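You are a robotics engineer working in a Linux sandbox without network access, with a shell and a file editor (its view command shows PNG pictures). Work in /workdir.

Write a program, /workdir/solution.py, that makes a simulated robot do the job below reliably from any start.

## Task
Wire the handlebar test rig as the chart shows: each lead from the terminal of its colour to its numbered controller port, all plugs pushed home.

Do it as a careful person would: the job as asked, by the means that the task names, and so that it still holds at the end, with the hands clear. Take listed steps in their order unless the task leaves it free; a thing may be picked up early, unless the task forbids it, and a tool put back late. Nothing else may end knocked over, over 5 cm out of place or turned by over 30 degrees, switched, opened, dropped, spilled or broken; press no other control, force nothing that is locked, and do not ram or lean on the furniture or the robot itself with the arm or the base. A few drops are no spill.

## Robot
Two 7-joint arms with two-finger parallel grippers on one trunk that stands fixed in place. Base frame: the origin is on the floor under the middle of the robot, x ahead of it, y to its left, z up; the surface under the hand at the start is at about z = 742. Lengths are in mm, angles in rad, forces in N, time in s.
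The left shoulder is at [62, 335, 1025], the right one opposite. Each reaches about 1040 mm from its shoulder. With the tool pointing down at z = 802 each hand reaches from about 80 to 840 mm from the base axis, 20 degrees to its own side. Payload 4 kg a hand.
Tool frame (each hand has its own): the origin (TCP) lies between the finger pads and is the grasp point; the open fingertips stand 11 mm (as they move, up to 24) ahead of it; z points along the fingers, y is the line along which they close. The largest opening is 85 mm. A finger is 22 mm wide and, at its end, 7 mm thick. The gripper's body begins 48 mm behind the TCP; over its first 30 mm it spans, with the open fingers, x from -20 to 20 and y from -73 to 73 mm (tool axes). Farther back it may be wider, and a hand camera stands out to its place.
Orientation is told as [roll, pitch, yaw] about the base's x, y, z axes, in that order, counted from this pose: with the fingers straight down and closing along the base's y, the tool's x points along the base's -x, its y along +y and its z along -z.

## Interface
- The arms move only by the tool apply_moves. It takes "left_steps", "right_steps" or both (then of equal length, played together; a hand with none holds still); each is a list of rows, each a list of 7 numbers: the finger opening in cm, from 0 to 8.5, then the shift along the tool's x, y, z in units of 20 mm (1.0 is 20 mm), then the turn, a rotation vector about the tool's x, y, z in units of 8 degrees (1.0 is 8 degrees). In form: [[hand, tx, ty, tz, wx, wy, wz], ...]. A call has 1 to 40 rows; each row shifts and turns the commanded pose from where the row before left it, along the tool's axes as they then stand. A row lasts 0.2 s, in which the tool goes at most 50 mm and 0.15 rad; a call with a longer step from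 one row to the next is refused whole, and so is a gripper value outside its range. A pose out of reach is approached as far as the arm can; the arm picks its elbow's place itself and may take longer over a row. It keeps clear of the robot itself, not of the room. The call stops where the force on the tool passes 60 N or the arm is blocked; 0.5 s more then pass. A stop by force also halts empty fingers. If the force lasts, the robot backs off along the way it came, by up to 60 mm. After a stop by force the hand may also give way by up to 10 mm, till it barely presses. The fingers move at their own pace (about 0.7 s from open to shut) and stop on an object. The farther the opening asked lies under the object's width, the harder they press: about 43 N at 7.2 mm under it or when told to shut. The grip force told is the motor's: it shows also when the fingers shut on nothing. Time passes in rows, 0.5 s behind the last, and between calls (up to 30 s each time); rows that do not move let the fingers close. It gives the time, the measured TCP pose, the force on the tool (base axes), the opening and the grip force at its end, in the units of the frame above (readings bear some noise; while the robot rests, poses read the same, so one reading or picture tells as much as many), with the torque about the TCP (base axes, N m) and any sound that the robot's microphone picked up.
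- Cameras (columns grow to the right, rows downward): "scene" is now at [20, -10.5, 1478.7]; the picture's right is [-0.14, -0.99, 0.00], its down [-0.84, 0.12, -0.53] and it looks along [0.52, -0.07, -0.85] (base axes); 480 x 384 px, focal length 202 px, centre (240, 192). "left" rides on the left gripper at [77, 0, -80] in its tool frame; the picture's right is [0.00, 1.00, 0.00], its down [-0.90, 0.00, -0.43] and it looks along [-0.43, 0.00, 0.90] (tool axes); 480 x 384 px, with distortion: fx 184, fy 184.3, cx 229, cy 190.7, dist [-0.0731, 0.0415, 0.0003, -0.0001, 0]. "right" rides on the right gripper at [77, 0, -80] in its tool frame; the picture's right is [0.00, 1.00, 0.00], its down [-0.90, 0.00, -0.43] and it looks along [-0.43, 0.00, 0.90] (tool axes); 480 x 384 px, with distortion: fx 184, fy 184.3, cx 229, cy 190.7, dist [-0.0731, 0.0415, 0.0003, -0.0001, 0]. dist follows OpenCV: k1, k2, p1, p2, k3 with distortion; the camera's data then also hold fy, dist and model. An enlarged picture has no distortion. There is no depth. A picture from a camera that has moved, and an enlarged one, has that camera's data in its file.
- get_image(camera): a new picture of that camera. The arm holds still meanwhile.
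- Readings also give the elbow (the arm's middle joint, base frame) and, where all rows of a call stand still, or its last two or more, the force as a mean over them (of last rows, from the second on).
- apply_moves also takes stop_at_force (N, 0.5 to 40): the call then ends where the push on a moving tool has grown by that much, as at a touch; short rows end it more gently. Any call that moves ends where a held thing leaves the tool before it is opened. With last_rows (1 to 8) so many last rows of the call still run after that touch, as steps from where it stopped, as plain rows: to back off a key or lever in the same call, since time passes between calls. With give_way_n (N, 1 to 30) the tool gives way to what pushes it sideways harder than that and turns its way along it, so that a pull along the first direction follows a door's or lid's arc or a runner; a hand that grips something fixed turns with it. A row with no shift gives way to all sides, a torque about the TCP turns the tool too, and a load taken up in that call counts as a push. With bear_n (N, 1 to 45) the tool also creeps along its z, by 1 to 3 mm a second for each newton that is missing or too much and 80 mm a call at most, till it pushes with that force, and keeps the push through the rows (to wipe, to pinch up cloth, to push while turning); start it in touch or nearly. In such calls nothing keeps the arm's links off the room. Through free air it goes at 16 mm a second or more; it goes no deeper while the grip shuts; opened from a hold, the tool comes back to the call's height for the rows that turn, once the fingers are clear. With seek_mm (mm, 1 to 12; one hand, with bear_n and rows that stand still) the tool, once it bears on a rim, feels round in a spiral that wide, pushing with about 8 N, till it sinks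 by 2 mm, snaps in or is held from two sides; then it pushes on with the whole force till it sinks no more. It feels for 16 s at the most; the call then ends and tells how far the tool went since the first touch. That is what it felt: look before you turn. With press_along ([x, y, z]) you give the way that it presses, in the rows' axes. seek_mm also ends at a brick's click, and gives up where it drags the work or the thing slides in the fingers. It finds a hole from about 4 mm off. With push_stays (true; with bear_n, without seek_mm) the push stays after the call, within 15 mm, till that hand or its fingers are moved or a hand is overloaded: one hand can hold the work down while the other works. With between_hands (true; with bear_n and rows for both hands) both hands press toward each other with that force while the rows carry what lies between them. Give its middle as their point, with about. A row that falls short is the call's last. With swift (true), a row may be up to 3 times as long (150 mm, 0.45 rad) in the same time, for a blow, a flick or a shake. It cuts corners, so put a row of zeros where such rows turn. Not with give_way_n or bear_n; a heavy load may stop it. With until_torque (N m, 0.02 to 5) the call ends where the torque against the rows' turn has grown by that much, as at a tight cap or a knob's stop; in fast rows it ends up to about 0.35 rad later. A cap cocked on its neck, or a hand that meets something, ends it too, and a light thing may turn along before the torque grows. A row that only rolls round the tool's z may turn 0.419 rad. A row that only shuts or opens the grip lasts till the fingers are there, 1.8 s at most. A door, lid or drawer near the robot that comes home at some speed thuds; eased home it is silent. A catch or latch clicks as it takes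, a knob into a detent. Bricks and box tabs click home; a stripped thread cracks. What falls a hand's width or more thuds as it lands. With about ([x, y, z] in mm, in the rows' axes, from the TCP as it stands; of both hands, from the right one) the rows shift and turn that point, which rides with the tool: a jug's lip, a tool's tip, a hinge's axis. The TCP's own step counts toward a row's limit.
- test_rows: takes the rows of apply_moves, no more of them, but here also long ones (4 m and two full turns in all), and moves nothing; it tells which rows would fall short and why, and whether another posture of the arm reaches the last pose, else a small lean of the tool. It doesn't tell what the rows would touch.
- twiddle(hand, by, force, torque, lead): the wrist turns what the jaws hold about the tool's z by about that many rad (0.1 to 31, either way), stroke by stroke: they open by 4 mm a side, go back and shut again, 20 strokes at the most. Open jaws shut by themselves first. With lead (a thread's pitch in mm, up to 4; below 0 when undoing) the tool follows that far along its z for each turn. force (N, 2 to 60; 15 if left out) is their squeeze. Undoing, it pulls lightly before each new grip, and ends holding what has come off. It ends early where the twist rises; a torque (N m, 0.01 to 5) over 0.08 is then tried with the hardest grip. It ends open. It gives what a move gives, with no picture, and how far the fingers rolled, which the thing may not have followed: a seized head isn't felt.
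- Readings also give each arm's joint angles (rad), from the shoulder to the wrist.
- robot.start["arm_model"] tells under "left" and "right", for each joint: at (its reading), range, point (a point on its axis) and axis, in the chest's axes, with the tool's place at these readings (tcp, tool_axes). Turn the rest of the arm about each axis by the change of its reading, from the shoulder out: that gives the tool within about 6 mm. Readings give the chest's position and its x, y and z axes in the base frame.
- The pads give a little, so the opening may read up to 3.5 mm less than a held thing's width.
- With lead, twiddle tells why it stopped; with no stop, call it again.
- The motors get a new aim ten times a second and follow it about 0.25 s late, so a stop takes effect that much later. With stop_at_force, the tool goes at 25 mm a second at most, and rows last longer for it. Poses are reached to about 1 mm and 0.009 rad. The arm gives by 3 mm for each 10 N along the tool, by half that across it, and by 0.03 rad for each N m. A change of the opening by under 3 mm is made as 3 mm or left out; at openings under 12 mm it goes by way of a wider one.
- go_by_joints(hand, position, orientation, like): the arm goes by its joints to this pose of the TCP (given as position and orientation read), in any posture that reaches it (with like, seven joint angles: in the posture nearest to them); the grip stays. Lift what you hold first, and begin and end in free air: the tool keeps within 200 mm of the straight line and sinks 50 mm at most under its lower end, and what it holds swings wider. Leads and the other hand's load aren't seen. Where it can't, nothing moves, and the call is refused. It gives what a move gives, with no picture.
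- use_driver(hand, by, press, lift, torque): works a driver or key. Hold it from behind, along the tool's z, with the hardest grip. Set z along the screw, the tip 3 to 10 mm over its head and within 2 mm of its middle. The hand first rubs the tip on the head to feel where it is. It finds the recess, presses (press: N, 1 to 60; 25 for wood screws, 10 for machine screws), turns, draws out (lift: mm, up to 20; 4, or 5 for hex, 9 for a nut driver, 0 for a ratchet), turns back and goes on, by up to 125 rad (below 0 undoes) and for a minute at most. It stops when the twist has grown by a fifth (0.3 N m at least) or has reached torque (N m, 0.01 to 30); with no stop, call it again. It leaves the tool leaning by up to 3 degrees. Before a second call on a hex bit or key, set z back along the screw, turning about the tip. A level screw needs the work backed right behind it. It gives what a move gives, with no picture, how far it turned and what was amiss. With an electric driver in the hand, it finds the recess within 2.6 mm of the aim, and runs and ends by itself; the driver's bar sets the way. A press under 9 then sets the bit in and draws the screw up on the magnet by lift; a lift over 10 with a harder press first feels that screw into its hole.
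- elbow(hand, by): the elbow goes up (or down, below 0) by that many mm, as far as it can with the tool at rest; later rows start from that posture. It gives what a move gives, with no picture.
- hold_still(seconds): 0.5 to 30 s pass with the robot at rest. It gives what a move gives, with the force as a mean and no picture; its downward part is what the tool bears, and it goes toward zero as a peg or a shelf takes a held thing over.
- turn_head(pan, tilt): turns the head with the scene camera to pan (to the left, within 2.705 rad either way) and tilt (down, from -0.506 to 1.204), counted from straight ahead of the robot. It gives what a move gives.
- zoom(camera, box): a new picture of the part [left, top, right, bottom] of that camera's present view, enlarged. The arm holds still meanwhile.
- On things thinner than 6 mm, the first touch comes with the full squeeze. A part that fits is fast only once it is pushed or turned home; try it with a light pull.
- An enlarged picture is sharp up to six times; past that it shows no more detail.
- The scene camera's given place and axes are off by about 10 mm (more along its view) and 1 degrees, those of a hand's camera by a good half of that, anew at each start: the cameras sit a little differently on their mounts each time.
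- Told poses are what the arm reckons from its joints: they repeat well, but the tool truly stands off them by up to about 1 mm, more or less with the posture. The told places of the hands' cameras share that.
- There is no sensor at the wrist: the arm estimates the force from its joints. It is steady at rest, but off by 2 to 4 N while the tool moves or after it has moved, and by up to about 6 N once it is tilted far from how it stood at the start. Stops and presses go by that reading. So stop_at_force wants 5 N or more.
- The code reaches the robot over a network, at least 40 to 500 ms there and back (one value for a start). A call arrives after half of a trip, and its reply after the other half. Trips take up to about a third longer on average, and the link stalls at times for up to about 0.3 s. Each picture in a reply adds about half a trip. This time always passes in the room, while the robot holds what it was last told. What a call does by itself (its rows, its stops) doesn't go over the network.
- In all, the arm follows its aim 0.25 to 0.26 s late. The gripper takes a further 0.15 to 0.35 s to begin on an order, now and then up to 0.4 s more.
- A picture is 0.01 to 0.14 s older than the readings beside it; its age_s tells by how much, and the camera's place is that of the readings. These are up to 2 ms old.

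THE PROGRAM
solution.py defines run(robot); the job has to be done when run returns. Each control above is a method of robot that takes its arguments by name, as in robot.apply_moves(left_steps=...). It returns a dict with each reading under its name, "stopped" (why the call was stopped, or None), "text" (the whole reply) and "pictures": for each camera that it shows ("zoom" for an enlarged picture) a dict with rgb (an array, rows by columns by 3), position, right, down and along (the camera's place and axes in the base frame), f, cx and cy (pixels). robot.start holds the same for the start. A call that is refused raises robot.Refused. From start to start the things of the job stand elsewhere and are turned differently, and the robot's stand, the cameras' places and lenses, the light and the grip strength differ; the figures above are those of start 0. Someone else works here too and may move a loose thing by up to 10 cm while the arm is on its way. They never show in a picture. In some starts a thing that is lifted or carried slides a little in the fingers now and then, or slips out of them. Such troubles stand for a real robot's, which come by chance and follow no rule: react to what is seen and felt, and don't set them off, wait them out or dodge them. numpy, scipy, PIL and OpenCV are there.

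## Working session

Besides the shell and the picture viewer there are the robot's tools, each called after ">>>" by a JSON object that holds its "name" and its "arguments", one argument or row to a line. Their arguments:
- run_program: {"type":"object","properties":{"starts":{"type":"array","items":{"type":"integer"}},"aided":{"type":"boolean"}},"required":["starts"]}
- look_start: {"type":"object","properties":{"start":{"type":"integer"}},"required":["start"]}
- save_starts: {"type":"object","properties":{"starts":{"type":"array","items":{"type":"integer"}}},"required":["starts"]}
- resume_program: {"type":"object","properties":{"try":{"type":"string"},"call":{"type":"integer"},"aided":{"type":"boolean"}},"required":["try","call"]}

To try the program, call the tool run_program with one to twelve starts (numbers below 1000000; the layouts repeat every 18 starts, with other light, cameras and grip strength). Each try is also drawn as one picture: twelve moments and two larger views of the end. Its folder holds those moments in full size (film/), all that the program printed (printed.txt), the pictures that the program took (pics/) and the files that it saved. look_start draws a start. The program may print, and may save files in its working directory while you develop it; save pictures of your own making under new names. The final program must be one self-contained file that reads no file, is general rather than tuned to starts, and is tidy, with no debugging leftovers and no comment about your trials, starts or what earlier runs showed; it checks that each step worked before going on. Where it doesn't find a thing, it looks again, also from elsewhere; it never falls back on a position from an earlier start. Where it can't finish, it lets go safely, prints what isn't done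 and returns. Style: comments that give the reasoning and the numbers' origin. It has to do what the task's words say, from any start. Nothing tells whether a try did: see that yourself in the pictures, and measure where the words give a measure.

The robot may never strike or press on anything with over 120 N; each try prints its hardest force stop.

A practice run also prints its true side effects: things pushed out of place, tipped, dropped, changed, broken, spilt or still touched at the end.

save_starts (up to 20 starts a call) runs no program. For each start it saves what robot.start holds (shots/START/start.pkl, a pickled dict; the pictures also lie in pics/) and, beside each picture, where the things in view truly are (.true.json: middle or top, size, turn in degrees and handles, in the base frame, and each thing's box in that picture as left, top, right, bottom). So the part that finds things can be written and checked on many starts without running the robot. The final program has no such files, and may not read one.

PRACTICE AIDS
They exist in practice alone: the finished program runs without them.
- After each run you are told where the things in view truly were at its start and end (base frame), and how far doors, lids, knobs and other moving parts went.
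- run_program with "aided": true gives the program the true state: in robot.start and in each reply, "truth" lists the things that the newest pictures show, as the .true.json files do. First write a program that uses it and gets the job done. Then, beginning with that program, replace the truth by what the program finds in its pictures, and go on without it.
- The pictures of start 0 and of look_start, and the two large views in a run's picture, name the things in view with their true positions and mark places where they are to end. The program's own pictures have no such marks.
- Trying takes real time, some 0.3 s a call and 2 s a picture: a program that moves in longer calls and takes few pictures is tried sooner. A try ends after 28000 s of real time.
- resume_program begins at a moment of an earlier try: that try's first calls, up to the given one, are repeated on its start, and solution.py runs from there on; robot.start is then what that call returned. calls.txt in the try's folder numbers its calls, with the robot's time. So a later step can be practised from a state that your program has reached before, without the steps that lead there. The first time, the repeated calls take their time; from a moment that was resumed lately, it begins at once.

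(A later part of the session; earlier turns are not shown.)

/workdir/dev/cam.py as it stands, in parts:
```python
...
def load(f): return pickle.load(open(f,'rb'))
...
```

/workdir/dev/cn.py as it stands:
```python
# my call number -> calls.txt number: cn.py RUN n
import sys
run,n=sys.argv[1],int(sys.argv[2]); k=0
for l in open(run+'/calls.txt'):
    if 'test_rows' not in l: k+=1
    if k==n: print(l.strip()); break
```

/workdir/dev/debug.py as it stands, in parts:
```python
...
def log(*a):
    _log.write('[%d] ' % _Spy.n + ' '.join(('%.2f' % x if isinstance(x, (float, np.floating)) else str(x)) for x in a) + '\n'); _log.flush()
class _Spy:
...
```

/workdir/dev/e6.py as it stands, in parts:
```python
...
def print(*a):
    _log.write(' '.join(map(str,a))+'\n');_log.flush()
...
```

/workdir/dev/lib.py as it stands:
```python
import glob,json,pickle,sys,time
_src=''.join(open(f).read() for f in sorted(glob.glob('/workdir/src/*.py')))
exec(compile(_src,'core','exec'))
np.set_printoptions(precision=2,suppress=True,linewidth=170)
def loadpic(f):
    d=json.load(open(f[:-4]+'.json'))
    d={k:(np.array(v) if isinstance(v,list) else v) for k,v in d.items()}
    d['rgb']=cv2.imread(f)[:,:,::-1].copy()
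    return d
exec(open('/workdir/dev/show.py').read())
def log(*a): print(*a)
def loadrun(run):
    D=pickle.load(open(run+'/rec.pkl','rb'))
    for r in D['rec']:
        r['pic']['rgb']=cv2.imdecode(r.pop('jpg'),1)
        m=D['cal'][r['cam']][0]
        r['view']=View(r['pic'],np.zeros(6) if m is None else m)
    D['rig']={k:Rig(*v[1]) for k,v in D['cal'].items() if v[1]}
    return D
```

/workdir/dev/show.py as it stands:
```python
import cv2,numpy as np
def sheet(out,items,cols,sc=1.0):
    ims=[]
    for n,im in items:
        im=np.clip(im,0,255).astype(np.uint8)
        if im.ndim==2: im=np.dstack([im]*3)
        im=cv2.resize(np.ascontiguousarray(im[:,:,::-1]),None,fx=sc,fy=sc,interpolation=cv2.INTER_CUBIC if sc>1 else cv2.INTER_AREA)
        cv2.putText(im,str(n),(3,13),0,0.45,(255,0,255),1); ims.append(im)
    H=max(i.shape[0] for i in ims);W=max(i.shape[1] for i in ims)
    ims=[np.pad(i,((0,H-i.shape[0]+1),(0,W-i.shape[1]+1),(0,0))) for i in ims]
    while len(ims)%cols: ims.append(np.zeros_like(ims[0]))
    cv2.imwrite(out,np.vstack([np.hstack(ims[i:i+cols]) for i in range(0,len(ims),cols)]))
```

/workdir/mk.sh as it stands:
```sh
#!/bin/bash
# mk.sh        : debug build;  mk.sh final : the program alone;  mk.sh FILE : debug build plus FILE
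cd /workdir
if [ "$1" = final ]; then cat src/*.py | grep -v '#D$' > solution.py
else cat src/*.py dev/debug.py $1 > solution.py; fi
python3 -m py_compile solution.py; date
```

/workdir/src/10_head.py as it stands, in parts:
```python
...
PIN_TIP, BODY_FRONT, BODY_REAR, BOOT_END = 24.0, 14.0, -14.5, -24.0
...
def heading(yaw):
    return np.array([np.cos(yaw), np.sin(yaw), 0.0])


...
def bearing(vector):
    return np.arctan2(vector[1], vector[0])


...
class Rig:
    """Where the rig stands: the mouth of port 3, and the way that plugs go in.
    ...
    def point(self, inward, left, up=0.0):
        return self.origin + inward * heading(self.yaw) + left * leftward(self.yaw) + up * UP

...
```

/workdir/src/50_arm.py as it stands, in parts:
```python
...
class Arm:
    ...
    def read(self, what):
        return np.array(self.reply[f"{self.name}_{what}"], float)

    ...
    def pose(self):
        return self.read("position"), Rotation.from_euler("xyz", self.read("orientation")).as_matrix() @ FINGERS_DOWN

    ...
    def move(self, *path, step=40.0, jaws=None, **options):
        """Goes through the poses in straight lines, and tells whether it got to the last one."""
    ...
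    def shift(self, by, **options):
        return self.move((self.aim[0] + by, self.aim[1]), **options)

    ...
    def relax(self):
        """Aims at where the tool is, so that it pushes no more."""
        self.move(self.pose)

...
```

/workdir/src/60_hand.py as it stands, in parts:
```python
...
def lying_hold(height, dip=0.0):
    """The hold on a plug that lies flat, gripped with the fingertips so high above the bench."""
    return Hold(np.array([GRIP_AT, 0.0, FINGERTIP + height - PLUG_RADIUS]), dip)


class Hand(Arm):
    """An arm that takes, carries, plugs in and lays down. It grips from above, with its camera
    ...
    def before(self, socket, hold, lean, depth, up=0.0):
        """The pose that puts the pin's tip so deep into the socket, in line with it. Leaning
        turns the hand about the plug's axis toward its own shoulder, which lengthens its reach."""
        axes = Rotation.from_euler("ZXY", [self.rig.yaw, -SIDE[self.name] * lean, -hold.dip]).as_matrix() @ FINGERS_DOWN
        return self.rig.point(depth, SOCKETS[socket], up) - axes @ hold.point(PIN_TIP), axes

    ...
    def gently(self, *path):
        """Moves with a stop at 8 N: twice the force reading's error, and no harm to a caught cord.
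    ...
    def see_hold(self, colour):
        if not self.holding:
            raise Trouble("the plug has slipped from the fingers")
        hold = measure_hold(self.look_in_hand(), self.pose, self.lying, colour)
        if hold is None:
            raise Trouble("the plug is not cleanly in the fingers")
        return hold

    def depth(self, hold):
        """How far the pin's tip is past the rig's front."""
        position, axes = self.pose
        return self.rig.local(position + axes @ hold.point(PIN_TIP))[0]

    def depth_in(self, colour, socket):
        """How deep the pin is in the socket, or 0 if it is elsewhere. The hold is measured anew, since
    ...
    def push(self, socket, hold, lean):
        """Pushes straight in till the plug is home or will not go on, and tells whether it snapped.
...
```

```bash
cd /workdir && python3 - <<'E'
import re,glob,collections,numpy as np
rows=collections.defaultdict(list)
for f in sorted(glob.glob('/workdir/runs/0[123][0-9]_*/log.txt')):
    name=f.split('/')[-2]
    if name<'013' or name[:3] in ('022','024','025','026','027','028','029','030','031','032'): continue
    L=open(f).read().split('\n'); P=[]; cur=None; row=[]; lo=None
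    for l in L+['']:
        if '] loose' in l:
            try: lo=eval(l.split('loose ',1)[1]).get('green')
            except Exception: lo=None
        if '=== connect' in l: cur=l.split()[3:]; which='-'
        if '] take' in l and cur and cur[0]=='green' and lo and len(lo)==2:
            y=float(re.findall(r'-?\d+\.\d*',l)[1]); which='R' if abs(y-lo[0][1])<abs(y-lo[1][1]) else 'L'
        if '  push' in l: t=l.split(); P.append((float(t[2]),float(t[3]),float(t[4]),t[5]))
        elif P:
            k=next((i for i,p in enumerate(P) if 'snap' in p[3]),None)
            if cur and cur[0]=='green':
                Q=P if k is None else P[:k]
                row.append('%s>%s%s:%d-%d%s'%(which,cur[1][0],cur[2][0],max([p[2] for p in Q] or [0]),P[k if k is not None else -1][2],'!' if k is None else ''))
            P=[]; cur=None
    if row: rows[int(name.split('start')[1])].append(name[:3]+' '+' '.join(row))
for s in sorted(rows): print(s,s%18,' | '.join(rows[s]))
E
```

```text
4 4 015 R>4r:6-8 ->gl:24-28 | 019 R>4r:8-9 ->gl:25-27
36 0 015 R>4r:10-12 ->gl:18-20 | 019 R>4r:9-9 ->gl:20-22 | 020 R>4r:8-10 ->gl:18-19
39 3 015 R>4r:18-19 ->gl:26-27
41 5 015 R>4l:21-23 ->gl:22-24 | 019 R>4l:20-23 ->gl:23-25 | 020 R>4r:37-37! ->gl:21-24 | 021 R>4r:22-23 ->gl:23-24 | 023 L>4l:19-18 ->gl:17-16 | 033 L>gl:23-24 ->4r:21-23
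42 6 015 R>4l:11-13 ->gl:18-16
43 7 015 R>4r:9-9 ->gl:38-38! ->gl:39-39! | 019 R>4r:9-9 ->gl:37-37
45 9 015 R>4r:13-14 ->gl:25-28
47 11 019 R>4r:18-19 ->gl:26-29 | 020 R>4r:17-18 ->gl:26-29 | 021 R>4r:18-21 ->gl:24-26
48 12 015 R>4r:5-8 ->gl:16-15 | 019 R>4r:7-8 ->gl:16-16 | 020 R>4r:10-11 ->gl:15-15 | 021 R>4r:7-7 ->gl:16-16
49 13 015 R>4l:15-17 ->gl:17-19
51 15 019 R>4r:23-24 ->gl:15-17 | 020 R>4l:16-18 ->gl:25-26 | 021 R>4r:16-18 ->gl:25-26
118 10 015 R>4r:17-18 ->gl:31-33 | 019 R>4r:21-24 ->gl:22-24 | 020 R>4r:19-19 ->gl:29-31 | 021 R>4r:14-16 ->gl:29-30
140 14 021 R>4r:11-13 ->gl:17-18 | 023 R>4r:11-14 ->gl:20-19 | 033 R>4r:11-12 ->gl:21-21
142 16 021 R>4l:6-10 ->gl:17-16 | 023 L>4l:17-16 ->gl:6-12 | 033 L>4l:21-21 ->gl:8-12
143 17 021 R>4l:13-14 ->gl:24-25 | 023 L>4l:24-28 ->gl:14-18 | 033 L>4l:24-23 ->gl:10-11
144 0 021 R>4r:9-11 ->gl:24-25 | 023 L>4r:18-26 ->gl:12-17
145 1 021 R>4r:8-10 ->gl:19-17 | 023 L>4r:19-18 ->gl:10-14
146 2 021 R>4r:17-19 ->gl:30-31 | 023 R>4l:19-20 ->gl:24-25
147 3 021 R>4r:13-17 ->gl:19-18 | 023 L>4r:19-19 ->gl:10-15
148 4 023 R>4r:7-9 ->gl:20-26
149 5 023 L>4l:18-23 ->gl:16-15 | 033 R>4r:19-17 ->gl:17-19
150 6 023 L>4l:15-16 ->gl:15-16
151 7 023 R>4r:10-10 ->gl:22-25
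152 8 033 R>4r:17-17 ->gl:35-35!
153 9 033 R>gl:17-17 ->4r:23-23
154 10 033 R>4r:12-17 ->gl:12-18
155 11 033 R>4r:14-14 ->gl:29-30
156 12 033 R>4r:17-17 ->gl:18-19
157 13 033 L>gl:14-14 ->4r:14-17
158 14 033 R>4r:9-9 ->gl:33-33! ->gl:29-31
```

```bash
cd /workdir && ls shots | head -3; cat > dev/kin.py <<'E'
exec(open('/workdir/dev/lib.py').read())
S=pickle.load(open('/workdir/shots/0/start.pkl','rb')); AM=S['arm_model']; CH=np.array([0,0,1024.8])
def fk(name,q):
    m=AM[name]; J=m['joints'] if 'joints' in m else m
    R=np.eye(3); t=np.zeros(3); P=[];A=[]
    for j,a in zip(J,q):
        p=R@np.array(j['point'])+t; ax=R@np.array(j['axis']); P.append(p+CH);A.append(ax)
        Q=Rotation.from_rotvec(ax*(a-j['at'])).as_matrix(); R=Q@R; t=Q@(t-p)+p
    return np.array(P),np.array(A),R@np.array(m['tcp'])+t+CH,R
def torques(name,q,F=(1,0,0)):
    P,A,tcp,R=fk(name,q); tip=tcp+[20,0,-19]
    return np.einsum('ij,ij->i',A,np.cross(tip-P,np.array(F,float)))/1000
E
python3 - <<'E'
exec(open('/workdir/dev/kin.py').read())
print({k:(v if k!='joints' else v[0]) for k,v in AM['left'].items()})
for run,n,name,F in (('019_start43',242,'left',(36,-5,-10)),('033_start152',238,'left',(33.5,-1,-4)),('033_start158',126,'left',(31.6,-1,-3)),('023_start140',287,'right',(29.5,8,-2)),('023_start142',293,'right',(28,8,-2)),('021_start146',308,'right',(27,0,0)),('020_start41',452,'right',(36,0,0)),('023_start146',143,'right',(35,0,0))):
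    D=pickle.load(open('/workdir/runs/%s/rec.pkl'%run,'rb')); r=min((r for r in D['rec'] if 'see_hold' in r['who']),key=lambda r:abs(r['n']-n)); q=r['state'][name+'_joint angles']
    P,A,tcp,R=fk(name,q); print(run,r['n'],name,np.array(q),'tcp',tcp.round(),'tau',torques(name,q,F).round(1),'forearm',np.degrees(bearing(P[5]-P[3])).round())
E
```

```text
0
1
10
{'at': [0.35378, 0.39165, -0.33301, 1.22958, 0.12409, 1.54008, 2.47156], 'range': [[-3.05433, 3.05433], [-2.19911, 2.19911], [-3.05433, 3.05433], [0.03491, 2.53073], [-3.05433, 3.05433], [-2.04204, 2.04204], [-3.05433, 3.05433]], 'point': [[60.0, 330.0, -128.4], [61.9, 335.0, 0.0], [139.4, 313.2, 194.4], [210.8, 280.4, 389.7], [370.6, 146.5, 384.1], [453.7, 80.9, 380.8], [453.5, 80.6, 213.4]], 'axis': [[0.0, 0.0, -1.0], [0.3465, 0.9381, 0.0], [0.3581, -0.1323, 0.9243], [0.6108, 0.7819, -0.1248], [0.7853, -0.6184, -0.0307], [0.6186, 0.7857, -0.0011], [-0.0007, -0.0008, -1.0]], 'slides': [False, False, False, False, False, False, False], 'tcp': [453.4, 80.5, 71.3], 'tool_axes': [[-1.0, -0.0029, 0.0007], [-0.0029, 1.0, -0.0008], [-0.0007, -0.0008, -1.0]]}Traceback (most recent call last):
  File "<stdin>", line 5, in <module>
  File "<string>", line 7, in fk
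TypeError: string indices must be integers, not 'str'
```

```bash
cd /workdir && sed -i "s/m=AM\[name\]; J=m\['joints'\] if 'joints' in m else m/m=AM[name]; J=[dict(point=p,axis=a,at=t) for p,a,t in zip(m['point'],m['axis'],m['at'])]/" dev/kin.py && python3 - <<'E'
exec(open('/workdir/dev/kin.py').read())
for run,n,name,F in (('019_start43',242,'left',(36,-5,-10)),('033_start152',238,'left',(33.5,-1,-4)),('033_start158',126,'left',(31.6,-1,-3)),('023_start140',287,'right',(29.5,8,-2)),('023_start142',293,'right',(28,8,-2)),('021_start146',308,'right',(27,0,0)),('020_start41',452,'right',(36,0,0)),('023_start146',143,'right',(35,0,0))):
    D=pickle.load(open('/workdir/runs/%s/rec.pkl'%run,'rb')); r=min((r for r in D['rec'] if 'see_hold' in r['who']),key=lambda r:abs(r['n']-n)); q=r['state'][name+'_joint angles']
    P,A,tcp,R=fk(name,q); print(run,r['n'],name,np.array(q),'tcp',tcp.round(),'tau',torques(name,q,F).round(1),'forearm',np.degrees(bearing(P[5]-P[3])).round())
E
```

```text
019_start43 242 left [ 0.06  1.   -0.74  1.31  0.7   1.09  2.25] tcp [587.  99. 803.] tau [ -5.6  -3.1   4.4 -14.7   7.1  -8.7   0.1] forearm -51.0
033_start152 238 left [ 0.21  0.91 -0.38  1.32  0.36  0.98  2.48] tcp [587. 101. 803.] tau [ -7.1  -5.6   6.2 -15.2   5.4  -8.8   0. ] forearm -39.0
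033_start158 126 left [ 0.38  1.02 -0.18  1.    0.17  1.13  2.59] tcp [637.  49. 803.] tau [ -8.3  -5.2   6.8 -12.8   4.6  -9.    0. ] forearm -33.0
023_start140 287 right [ 0.1   1.31 -1.01  1.    0.54  0.81  2.45] tcp [636. 129. 798.] tau [ -8.8  -6.1   2.  -14.7   3.7  -8.5   0.4] forearm 55.0
023_start142 293 right [ 0.31  1.29 -0.93  0.94  0.54  0.75  2.29] tcp [591. 228. 798.] tau [-11.2  -5.8   4.1 -14.3   4.   -7.4   0.4] forearm 62.0
021_start146 307 right [-2.2  -1.24 -2.14  0.87  1.84 -1.32 -0.14] tcp [584. 182. 805.] tau [-13.8   3.8   9.4  -1.5   1.3   8.7   0.2] forearm 14.0
020_start41 451 right [ 0.04  1.02 -0.77  1.31  0.73  1.1   2.25] tcp [587. -96. 802.] tau [ -8.4  -8.7   5.  -16.6   8.2  -7.3   0. ] forearm 53.0
023_start146 142 right [ 0.29  0.92 -0.35  1.26  0.33  1.01  2.45] tcp [586. -63. 807.] tau [ -9.4  -7.9   7.8 -16.2   6.2  -8.9   0. ] forearm 41.0
```

```bash
cd /workdir && python3 dev/cn.py runs/033_start152 238 && python3 - <<'E'
import pickle,numpy as np
D=pickle.load(open('/workdir/runs/033_start152/rec.pkl','rb')); v=D['cal']['left']
cal=(np.round(v[0],5).tolist(),np.round(v[1][0],3).tolist(),float(v[1][1]))
open('/workdir/dev/x_push.py','w').write('''
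def run(robot):
    name, sock, lean, col = 'left', 'green', 0.0, 'green'
    cal = %r
    robot = _Spy(robot)
    robot.start = {**robot.start, **robot.get_image(camera=name)}
    h = Hand(robot, name); h.jaws = 0.0; h.mount = np.array(cal[0]); h.rig = Rig(np.array(cal[1]), cal[2]); h.lying = lying_hold(0.74)
    def phi():
        p, a = h.pose
        return np.degrees(bearing(p - 310 * a[:, 2] - h.read('elbow')))
    hold = h.see_hold(col)
    h.gently(h.before(sock, hold, lean, -12))
    s = h.push(sock, hold, lean); h.relax()
    log('snapped', s, phi(), h.read('elbow'), h.read('joint angles'))
    for k in range(8):
        if abs(phi()) > 50: break
        h.reply = robot.elbow(hand=name, by=-25)
        log('elbow', phi(), h.read('elbow'), h.read('joint angles'), h.pose[0], h.read('wrist_force'), h.reply['text'][:150])
    hold = h.see_hold(col)
    s = h.push(sock, hold, lean)
    log('snapped', s, phi(), h.read('elbow'), h.read('joint angles'))
    for k in range(4):
        h.shift(4 * heading(0.0), step=3.0); log('more', h.depth(hold), h.read('wrist_force'), phi())
    h.relax(); h.depth_in(col, sock)
'''%(cal,))
E
./mk.sh dev/x_push.py
```

```text
255 475.3 s zoom
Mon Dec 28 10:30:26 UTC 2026
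```

>>> {"name": "resume_program", "arguments": {
  "try": "033_start152",
  "call": 255
}}

```text
start 152: the program ran to its end; ended at 503 s after 29 calls; force stops 0; side effects: display lead a is still touched; picture: runs/034_start152/film.png
truly, at the start (base frame, mm): white rig lead middle [454.0, -6.0, 745.0]; white lead plug middle [587.0, -5.0, 748.0], turned -105.0 degrees; white lead plug middle [568.0, -75.0, 748.0], turned -105.0 degrees; red rig lead middle [456.0, -299.0, 745.0]; red lead plug middle [572.0, -234.0, 748.0], turned -76.0 degrees; red lead plug middle [589.0, -304.0, 748.0], turned -76.0 degrees; green rig lead middle [337.0, 153.0, 744.0]; green lead plug middle [426.0, 252.0, 748.0], turned -58.0 degrees; green lead plug middle [465.0, 191.0, 748.0], turned -58.0 degrees; blue rig lead middle [460.0, 160.0, 745.0]; blue lead plug middle [587.0, 181.0, 748.0], turned -94.0 degrees; blue lead plug middle [582.0, 109.0, 748.0], turned -94.0 degrees; yellow rig lead middle [450.0, -154.0, 745.0]; yellow lead plug middle [578.0, -117.0, 748.0], turned -89.0 degrees; yellow lead plug middle [578.0, -189.0, 748.0], turned -89.0 degrees; scrap tray middle [552.0, -469.0, 756.0], turned -90.0 degrees
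truly, at the end (base frame, mm): white rig lead middle [534.0, 109.0, 762.0]; white lead plug middle [622.0, 279.0, 784.0], turned -89.0 degrees; white lead plug middle [623.0, -61.0, 784.0], turned -91.0 degrees; red rig lead middle [456.0, -299.0, 745.0]; red lead plug middle [572.0, -234.0, 748.0], turned -76.0 degrees; red lead plug middle [589.0, -304.0, 748.0], turned -76.0 degrees; green rig lead middle [502.0, -1.0, 766.0]; green lead plug middle [619.0, 99.0, 787.0], turned -90.0 degrees; green lead plug middle [623.0, -95.0, 784.0], turned -90.0 degrees; blue rig lead middle [503.0, -124.0, 762.0]; blue lead plug middle [623.0, -27.0, 784.0], turned -90.0 degrees; blue lead plug middle [623.0, -221.0, 784.0], turned -90.0 degrees; yellow rig lead middle [502.0, -223.0, 762.0]; yellow lead plug middle [623.0, -129.0, 784.0], turned -89.0 degrees; yellow lead plug middle [623.0, -311.0, 784.0], turned -90.0 degrees; red knurled nut middle [532.0, -629.0, 859.0], turned -90.0 degrees
```

```bash
cd /workdir && cut -c1-330 runs/034_start152/log.txt
```

```text
[2]   hold [-0.35  0.   -0.14] -4.10 miss 0.27 foreign 0.00 own 1.00
[4]   push 5 2.20 4.40 None [-0.9  2.7] [0. 0.] [0. 0. 0.]
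[5]   push 10 3.86 10.10 None [0.9 3.2] [-0.27  0.81] [ 0.11 -0.31  0.09]
[6]   push 15 5.26 16.90 None [1.5 3.5] [0.01 1.77] [ 0.06 -0.74 -0.33]
[7]   push 20 5.86 23.20 None [1.6 4.2] [0.47 2.82] [-0.11 -1.45 -0.11]
[8]   push 25 7.16 30.09 None [3.2 4.4] [0.96 4.08] [-0.11 -1.88 -0.01]
[9]   push 30 7.20 32.80 None [1.8 3.6] [1.93 5.4 ] [-0.11 -2.59 -0.09]
[10]   push 35 7.31 34.70 None [-0.7  2.6] [2.49 6.48] [-0.27 -3.19  0.31]
[11]   push 40 7.34 36.10 None [-2.9  3.1] [2.3  7.26] [-0.78 -4.07  0.63]
[12] snapped False -35.66 [ 411.9  264.  1246.9] [ 0.2   1.02 -0.41  1.07  0.34  1.19  2.56]
[13] elbow -42.61 [ 429.1  298.9 1225.1] [ 0.1   1.08 -0.67  1.06  0.57  1.25  2.44] [617.1  99.3 802.9] [-0.9 -1.5  1.9] clock: 488.1
left_position: [617.1, 99.3, 802.9]
left_orientation: [-0.004, 0.089, 0.002]
left_wrist_force: [-0.9, -1.5, 1.9]
left_ft_torque: [0.3, -0
[14] elbow -48.20 [ 443.   326.1 1198.1] [ 0.03  1.16 -0.9   1.05  0.78  1.33  2.33] [617.1  99.3 802.9] [-1.  -2.   1.7] clock: 489.4
left_position: [617.1, 99.3, 802.9]
left_orientation: [-0.004, 0.089, 0.002]
left_wrist_force: [-1.0, -2.0, 1.7]
left_ft_torque: [0.28, -
[15] elbow -51.86 [ 454.2  343.  1172. ] [-0.01  1.23 -1.09  1.05  0.95  1.41  2.26] [617.1  99.2 802.9] [-1.3 -1.8  1.9] clock: 490.7
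left_position: [617.1, 99.2, 802.9]
left_orientation: [-0.004, 0.089, 0.002]
left_wrist_force: [-1.3, -1.8, 1.9]
left_ft_torque: [0.29, -
[16]   hold [ 0.37  0.   -2.16] -8.18 miss 0.62 foreign 0.00 own 0.99
[17]   push 9.70 6.52 8.60 None [1.7 6.5] [0. 0.] [0. 0. 0.]
[18]   push 14.70 6.53 18.69 None [3.9 6.9] [0.51 1.95] [ 0.   -0.36  0.09]
[19]   push 19.70 6.56 24.90 None [3.  5.9] [1.69 4.02] [-0.17 -1.    0.04]
[20]   push 24.70 6.68 35.39 None [4.1 6.7] [2.61 5.79] [-0.05 -1.53  0.35]
[21]   push 29.70 6.68 40.60 None [1.6 4.6] [3.85 7.8 ] [-0.05 -2.35  0.73]
[22]   push 34.70 6.71 42.30 None [-0.3  3.1] [4.35 9.18] [-0.17 -3.17  0.96]
[23]   push 39.70 6.74 43.00 None [-0.8  2.9] [ 4.28 10.11] [-0.45 -3.87  1.21]
[23] snapped False -47.78 [ 459.   327.1 1157.8] [ 0.03  1.26 -1.08  0.92  0.9   1.51  2.34]
[24] more 6.97 [-43.5  -0.9   2. ] -47.23
[25] STOP stopped in row 2 (left hand): the arm was blocked; the commanded pose is now the measured one
[25] more 6.93 [-5.3  0.1  4.1] -46.39
[26] more 6.98 [-13.6   1.3   5.1] -45.95
[27] more 7.01 [-19.7   3.3   6.5] -45.59
[29]   hold [ 0.06  0.   -1.27] -6.06 miss 0.38 foreign 0.00 own 1.00
[29]   in 7.06 -0.49 -0.09
```

```bash
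cd /workdir && python3 - <<'E'
exec(open('/workdir/dev/lib.py').read())
items=[]
for run,lo,hi in (('033_start152',230,300),('033_start158',118,156)):
    D=loadrun('runs/'+run)
    for r in D['rec']:
        if lo<=r['n']<=hi and ('see_hold' in r['who'] or 'inspect' in r['who']):
            T=[t for t in r['truth'] or [] if 'green lead plug' in t['name']]
            print(run,r['n'],r['who'][2:4],np.round(r['state']['left_position'],1),np.round(np.degrees(r['state']['left_orientation']),1),[{k:v for k,v in t.items() if k not in('name','box','handles')} for t in T if t['centre'][1]>0][:1])
            items.append((run[9:]+' %d'%r['n'],r['pic']['rgb']))
sheet('v/a.png',items[:16],4,0.85)
E
```

```text
033_start152 233 ['see_hold', 'take'] [426.3 248.9 767.2] [-0.1  0.3 84.1] [{'centre': [427.0, 251.0, 748.0], 'size': [12.0, 12.0, 48.0], 'yaw': -6.0, 'tilt': 90, 'foot_top_z': [742.0, 754.0]}]
033_start152 238 ['see_hold', 'seat'] [586.4 100.2 803.5] [0.1 0.  0. ] [{'centre': [590.0, 100.0, 786.0], 'size': [12.0, 12.0, 48.0], 'yaw': -90.0, 'tilt': 93, 'foot_top_z': [779.0, 793.0]}]
033_start152 248 ['see_hold', 'depth_in'] [616.7  99.6 802.4] [ 0.1  4.9 -0.2] [{'centre': [619.0, 99.0, 785.0], 'size': [12.0, 12.0, 48.0], 'yaw': -90.0, 'tilt': 88, 'foot_top_z': [778.0, 791.0]}]
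033_start152 251 ['see_hold', 'depth_in'] [616.7 100.1 802.7] [-0.9  5.7 -0.5] [{'centre': [618.0, 99.0, 785.0], 'size': [12.0, 12.0, 48.0], 'yaw': -90.0, 'tilt': 87, 'foot_top_z': [778.0, 792.0]}]
033_start152 262 ['<genexpr>', '<genexpr>'] [631.3 100.6 885. ] [-0.2 -0.7  0.4] [{'centre': [618.0, 99.0, 785.0], 'size': [12.0, 12.0, 48.0], 'yaw': -91.0, 'tilt': 87, 'foot_top_z': [778.0, 792.0]}]
033_start152 266 ['see_hold', 'seat'] [619.5  99.1 805.8] [-0.1 -0.7  0.4] [{'centre': [618.0, 99.0, 785.0], 'size': [12.0, 12.0, 48.0], 'yaw': -89.0, 'tilt': 88, 'foot_top_z': [778.0, 792.0]}]
033_start152 274 ['see_hold', 'depth_in'] [621.1  99.3 807.1] [0.4 2.7 0. ] [{'centre': [619.0, 99.0, 786.0], 'size': [12.0, 12.0, 48.0], 'yaw': -90.0, 'tilt': 85, 'foot_top_z': [778.0, 794.0]}]
033_start152 277 ['see_hold', 'depth_in'] [620.5  98.5 806.7] [1.7 2.4 0.6] [{'centre': [618.0, 99.0, 786.0], 'size': [12.0, 12.0, 48.0], 'yaw': -89.0, 'tilt': 85, 'foot_top_z': [778.0, 794.0]}]
033_start152 288 ['<genexpr>', '<genexpr>'] [628.8  97.7 881.1] [-0.6 -0.5  0. ] [{'centre': [618.0, 99.0, 786.0], 'size': [12.0, 12.0, 48.0], 'yaw': -89.0, 'tilt': 85, 'foot_top_z': [778.0, 794.0]}]
033_start152 292 ['see_hold', 'seat'] [617.3  99.3 801.6] [-0.2 -0.4  0.3] [{'centre': [618.0, 99.0, 785.0], 'size': [12.0, 12.0, 48.0], 'yaw': -90.0, 'tilt': 87, 'foot_top_z': [778.0, 792.0]}]
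033_start158 121 ['see_hold', 'take'] [550.  217.9 767. ] [-0.4 -0.2 75.9] [{'centre': [551.0, 223.0, 748.0], 'size': [12.0, 12.0, 48.0], 'yaw': -14.0, 'tilt': 90, 'foot_top_z': [742.0, 754.0]}]
033_start158 126 ['see_hold', 'seat'] [636.2  48.8 803.3] [ 0.1 -0.2  0. ] [{'centre': [641.0, 49.0, 784.0], 'size': [12.0, 12.0, 48.0], 'yaw': -90.0, 'tilt': 90, 'foot_top_z': [778.0, 791.0]}]
033_start158 136 ['see_hold', 'depth_in'] [664.   49.1 803. ] [0.1 1.  0.1] [{'centre': [668.0, 49.0, 784.0], 'size': [12.0, 12.0, 48.0], 'yaw': -90.0, 'tilt': 89, 'foot_top_z': [778.0, 791.0]}]
033_start158 139 ['see_hold', 'depth_in'] [664.   49.6 803.1] [ 0.   1.6 -0.2] [{'centre': [668.0, 49.0, 784.0], 'size': [12.0, 12.0, 48.0], 'yaw': -90.0, 'tilt': 89, 'foot_top_z': [778.0, 791.0]}]
033_start158 150 ['<genexpr>', '<genexpr>'] [681.3  49.1 885.1] [ 0.  -0.7  0.3] [{'centre': [668.0, 49.0, 784.0], 'size': [12.0, 12.0, 48.0], 'yaw': -90.0, 'tilt': 89, 'foot_top_z': [778.0, 791.0]}]
033_start158 154 ['see_hold', 'seat'] [669.1  49.2 805.9] [ 0.2 -0.7  0.5] [{'centre': [668.0, 49.0, 784.0], 'size': [12.0, 12.0, 48.0], 'yaw': -89.0, 'tilt': 90, 'foot_top_z': [778.0, 790.0]}]
```

View /workdir/v/a.png

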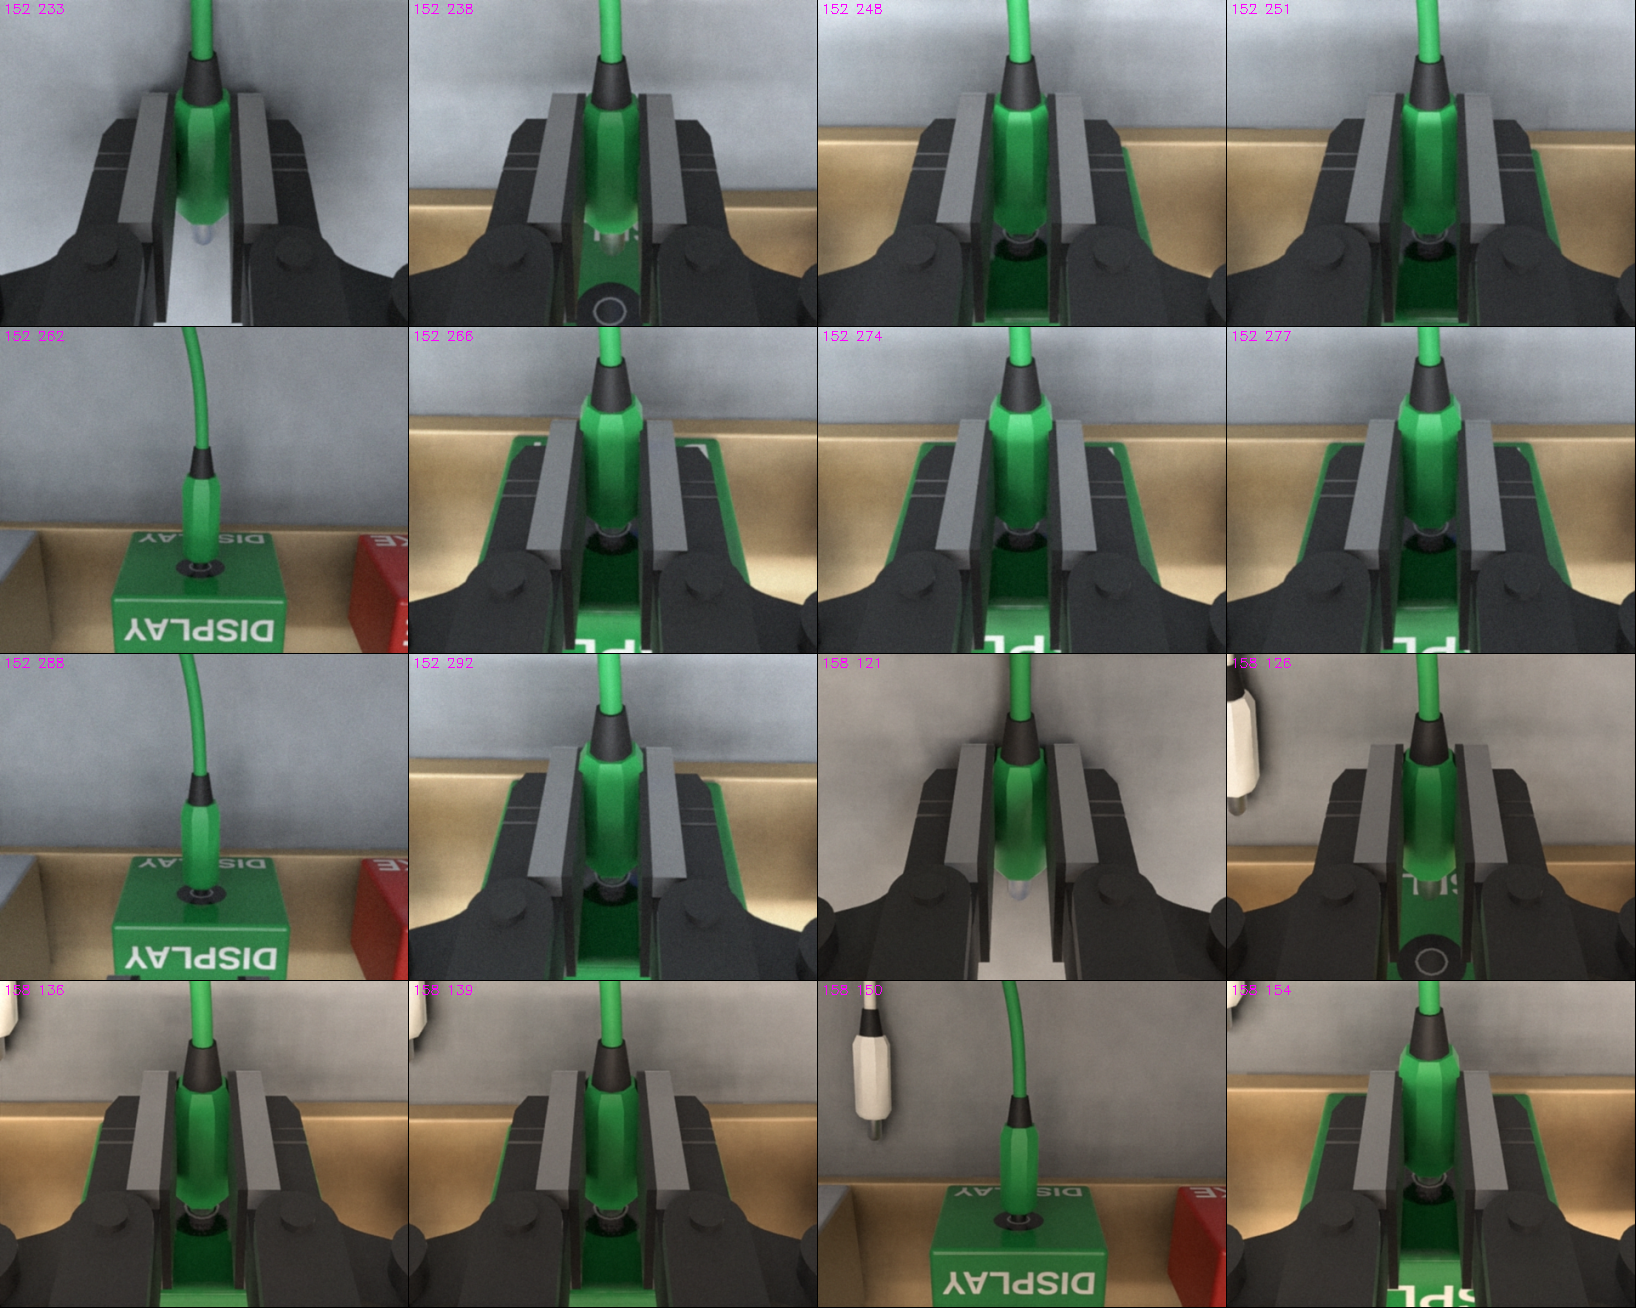

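```bash
cd /workdir && python3 - <<'E'
import pickle,numpy as np
cals={}
for run in ('033_start152','033_start158','019_start43'):
    D=pickle.load(open('/workdir/runs/%s/rec.pkl'%run,'rb')); v=D['cal']['left']
    r=[r for r in D['rec'] if 'see_hold' in r['who'] and r['n']=={'033_start152':238,'033_start158':126,'019_start43':242}[run]][0]
    cals[tuple(r['state']['left_position'])]=(np.round(v[0],5).tolist(),np.round(v[1][0],3).tolist(),float(v[1][1]),{'033_start152':.74,'033_start158':2.0,'019_start43':1.11}[run])
open('/workdir/dev/x_push.py','w').write('''
def run(robot):
    MODE = 'force'
    name, sock, lean, col = 'left', 'green', 0.0, 'green'
    cals = %r
    cal = cals[min(cals, key=lambda p: np.linalg.norm(np.array(p) - robot.start['left_position']))]
    robot = _Spy(robot)
    robot.start = {**robot.start, **robot.get_image(camera=name)}
    h = Hand(robot, name); h.jaws = 0.0; h.mount = np.array(cal[0]); h.rig = Rig(np.array(cal[1]), cal[2]); h.lying = lying_hold(cal[3])
    def phi():
        p, a = h.pose
        return np.degrees(bearing(p - 310 * a[:, 2] - h.read('elbow')))
    def truth():
        T = [t for t in robot.get_image(camera=name)['truth'] if 'green lead plug' in t['name'] and t['centre'][1] > 0]
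        return T and (T[0]['centre'], T[0]['tilt'], T[0]['yaw'], T[0]['foot_top_z'])
    for k in range(8):
        if abs(phi()) > 52: break
        h.reply = robot.elbow(hand=name, by=-25)
    hold = h.see_hold(col)
    h.gently(h.before(sock, hold, lean, -12))
    log(MODE, phi(), truth(), h.read('wrist_force'))
    f0 = h.read('wrist_force')
    inward, aside, turn = heading(h.rig.yaw), np.zeros(3), np.eye(3)
    for aim in np.arange(5, 46, 5):
        position, axes = h.before(sock, hold, lean, aim)
        grip = position + axes @ hold.centre
        ok = h.move((position + aside + (axes - turn @ axes) @ hold.point(PIN_TIP), turn @ axes), step=3.0)
        P, A = h.pose; F = h.read('wrist_force'); off = (P + A @ hold.centre - grip) * [0, 1, 1]
        log(aim, 'depth', h.depth(hold), 'off', off[1:], 'err', np.degrees(Rotation.from_matrix(A @ axes.T).as_rotvec()).round(1), 'F', F, 'aside', aside[1:], h.reply.get('heard'), truth())
        if h.snapped or not ok: break
        if MODE == 'force': aside += 0.3 * F * [0, 1, 1]
        if MODE == 'place': aside -= off
        turn = axes @ A.T @ turn
'''%(cals,))
E
./mk.sh dev/x_push.py
```

```text
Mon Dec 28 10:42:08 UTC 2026
```

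>>> {"name": "resume_program", "arguments": {
  "try": "033_start152",
  "call": 255,
  "aided": true
}}

```text
start 152: the program ran to its end; ended at 488 s after 18 calls; force stops 0; side effects: display lead a is still touched; picture: runs/035_start152/film.png
truly, at the start (base frame, mm): white rig lead middle [454.0, -6.0, 745.0]; white lead plug middle [587.0, -5.0, 748.0], turned -105.0 degrees; white lead plug middle [568.0, -75.0, 748.0], turned -105.0 degrees; red rig lead middle [456.0, -299.0, 745.0]; red lead plug middle [572.0, -234.0, 748.0], turned -76.0 degrees; red lead plug middle [589.0, -304.0, 748.0], turned -76.0 degrees; green rig lead middle [337.0, 153.0, 744.0]; green lead plug middle [426.0, 252.0, 748.0], turned -58.0 degrees; green lead plug middle [465.0, 191.0, 748.0], turned -58.0 degrees; blue rig lead middle [460.0, 160.0, 745.0]; blue lead plug middle [587.0, 181.0, 748.0], turned -94.0 degrees; blue lead plug middle [582.0, 109.0, 748.0], turned -94.0 degrees; yellow rig lead middle [450.0, -154.0, 745.0]; yellow lead plug middle [578.0, -117.0, 748.0], turned -89.0 degrees; yellow lead plug middle [578.0, -189.0, 748.0], turned -89.0 degrees; scrap tray middle [552.0, -469.0, 756.0], turned -90.0 degrees
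truly, at the end (base frame, mm): white rig lead middle [534.0, 109.0, 762.0]; white lead plug middle [622.0, 279.0, 784.0], turned -89.0 degrees; white lead plug middle [623.0, -61.0, 784.0], turned -91.0 degrees; red rig lead middle [456.0, -299.0, 745.0]; red lead plug middle [572.0, -234.0, 748.0], turned -76.0 degrees; red lead plug middle [589.0, -304.0, 748.0], turned -76.0 degrees; green rig lead middle [503.0, -1.0, 764.0]; green lead plug middle [623.0, 99.0, 785.0], turned -90.0 degrees; green lead plug middle [623.0, -95.0, 784.0], turned -90.0 degrees; blue rig lead middle [503.0, -124.0, 762.0]; blue lead plug middle [623.0, -27.0, 784.0], turned -90.0 degrees; blue lead plug middle [623.0, -221.0, 784.0], turned -90.0 degrees; yellow rig lead middle [502.0, -223.0, 762.0]; yellow lead plug middle [623.0, -129.0, 784.0], turned -89.0 degrees; yellow lead plug middle [623.0, -311.0, 784.0], turned -90.0 degrees; red knurled nut middle [532.0, -629.0, 859.0], turned -90.0 degrees
```

```bash
cd /workdir && sed -i "s/MODE = 'force'/MODE = 'place'/" dev/x_push.py && ./mk.sh dev/x_push.py
```

```text
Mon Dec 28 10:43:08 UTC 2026
```

>>> {"name": "resume_program", "arguments": {
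  "try": "033_start152",
  "call": 255,
  "aided": true
}}

```text
start 152: the program ran to its end; ended at 488 s after 18 calls; force stops 0; side effects: display lead a is still touched; picture: runs/036_start152/film.png
truly, at the start (base frame, mm): white rig lead middle [454.0, -6.0, 745.0]; white lead plug middle [587.0, -5.0, 748.0], turned -105.0 degrees; white lead plug middle [568.0, -75.0, 748.0], turned -105.0 degrees; red rig lead middle [456.0, -299.0, 745.0]; red lead plug middle [572.0, -234.0, 748.0], turned -76.0 degrees; red lead plug middle [589.0, -304.0, 748.0], turned -76.0 degrees; green rig lead middle [337.0, 153.0, 744.0]; green lead plug middle [426.0, 252.0, 748.0], turned -58.0 degrees; green lead plug middle [465.0, 191.0, 748.0], turned -58.0 degrees; blue rig lead middle [460.0, 160.0, 745.0]; blue lead plug middle [587.0, 181.0, 748.0], turned -94.0 degrees; blue lead plug middle [582.0, 109.0, 748.0], turned -94.0 degrees; yellow rig lead middle [450.0, -154.0, 745.0]; yellow lead plug middle [578.0, -117.0, 748.0], turned -89.0 degrees; yellow lead plug middle [578.0, -189.0, 748.0], turned -89.0 degrees; scrap tray middle [552.0, -469.0, 756.0], turned -90.0 degrees
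truly, at the end (base frame, mm): white rig lead middle [534.0, 109.0, 762.0]; white lead plug middle [622.0, 279.0, 784.0], turned -89.0 degrees; white lead plug middle [623.0, -61.0, 784.0], turned -91.0 degrees; red rig lead middle [456.0, -299.0, 745.0]; red lead plug middle [572.0, -234.0, 748.0], turned -76.0 degrees; red lead plug middle [589.0, -304.0, 748.0], turned -76.0 degrees; green rig lead middle [503.0, -1.0, 763.0]; green lead plug middle [623.0, 99.0, 784.0], turned -90.0 degrees; green lead plug middle [623.0, -95.0, 784.0], turned -90.0 degrees; blue rig lead middle [503.0, -124.0, 762.0]; blue lead plug middle [623.0, -27.0, 784.0], turned -90.0 degrees; blue lead plug middle [623.0, -221.0, 784.0], turned -90.0 degrees; yellow rig lead middle [502.0, -223.0, 762.0]; yellow lead plug middle [623.0, -129.0, 784.0], turned -89.0 degrees; yellow lead plug middle [623.0, -311.0, 784.0], turned -90.0 degrees; red knurled nut middle [532.0, -629.0, 859.0], turned -90.0 degrees
```

```bash
cd /workdir && cut -c1-230 runs/03[56]_start152/log.txt
```

```text
[4]   hold [-0.04  0.    0.02] -4.01 miss 0.54 foreign 0.00 own 1.00
[6] force -50.92 ([600.0, 99.0, 786.0], 89, -90.0, [780.0, 793.0]) [ 0.7 -1.1 -0.5]
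[8] 5 depth 2.48 off [-0.18 -0.65] err [-0.2  0.4  0. ] F [-6.   0.7  3.2] aside [0. 0.] None ([614.0, 99.0, 785.0], 87, -90.0, [778.0, 792.0])
[10] 10 depth 3.42 off [-0.24 -0.56] err [ 0.5  0.6 -0. ] F [-10.6   1.5   3.7] aside [0.21 0.96] None ([615.0, 99.0, 785.0], 87, -90.0, [778.0, 793.0])
[12] 15 depth 5.16 off [-0.04 -0.55] err [ 0.   0.5 -0.3] F [-17.9   2.3   4.1] aside [0.66 2.07] None ([617.0, 99.0, 785.0], 87, -90.0, [778.0, 792.0])
[14] 20 depth 5.94 off [-0.38 -0.56] err [ 0.2  0.5 -0.1] F [-25.3   3.1   4.7] aside [1.35 3.3 ] None ([618.0, 99.0, 785.0], 87, -90.0, [778.0, 792.0])
[16] 25 depth 6.90 off [-0.2  -0.56] err [-0.2  0.6 -0.2] F [-31.6   3.3   4.6] aside [2.28 4.71] None ([619.0, 99.0, 785.0], 87, -90.0, [778.0, 793.0])
[18] 30 depth 10.71 off [-0.1  -1.01] err [ 0.1 -0.3  0. ] F [-32.    2.9   0.8] aside [3.27 6.09] snap ([623.0, 99.0, 785.0], 88, -90.0, [778.0, 792.0])
[4]   hold [-0.13  0.   -0.26] -3.95 miss 0.45 foreign 0.00 own 1.00
[6] place -51.10 ([600.0, 99.0, 785.0], 89, -90.0, [779.0, 791.0]) [ 0.5 -1.1 -0.1]
[8] 5 depth 2.36 off [-0.26 -1.16] err [-0.2  0.2  0.3] F [-5.2  0.3  2.1] aside [0. 0.] None ([614.0, 99.0, 784.0], 89, -90.0, [778.0, 791.0])
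[10] 10 depth 3.34 off [-0.07 -1.09] err [ 0.5  0.6 -0.4] F [-10.6   1.7   2. ] aside [0.26 1.16] None ([615.0, 99.0, 785.0], 89, -90.0, [778.0, 791.0])
[12] 15 depth 5.16 off [-0.02 -1.08] err [-0.   0.5 -0.1] F [-17.4   2.    2.3] aside [0.32 2.25] None ([617.0, 99.0, 785.0], 89, -90.0, [778.0, 791.0])
[14] 20 depth 5.83 off [-0.37 -1.09] err [0.2 0.6 0. ] F [-25.5   2.7   3.9] aside [0.35 3.33] None ([618.0, 99.0, 785.0], 89, -90.0, [778.0, 791.0])
[16] 25 depth 6.93 off [-0.39 -1.19] err [-0.2  0.6  0. ] F [-32.2   4.3   4.2] aside [0.72 4.42] None ([619.0, 99.0, 785.0], 89, -90.0, [778.0, 791.0])
[18] 30 depth 10.89 off [-0.12 -1.44] err [ 0.1 -0.2 -0.3] F [-34.5   4.2   2.6] aside [1.11 5.61] snap ([623.0, 99.0, 784.0], 89, -90.0, [778.0, 790.0])
```

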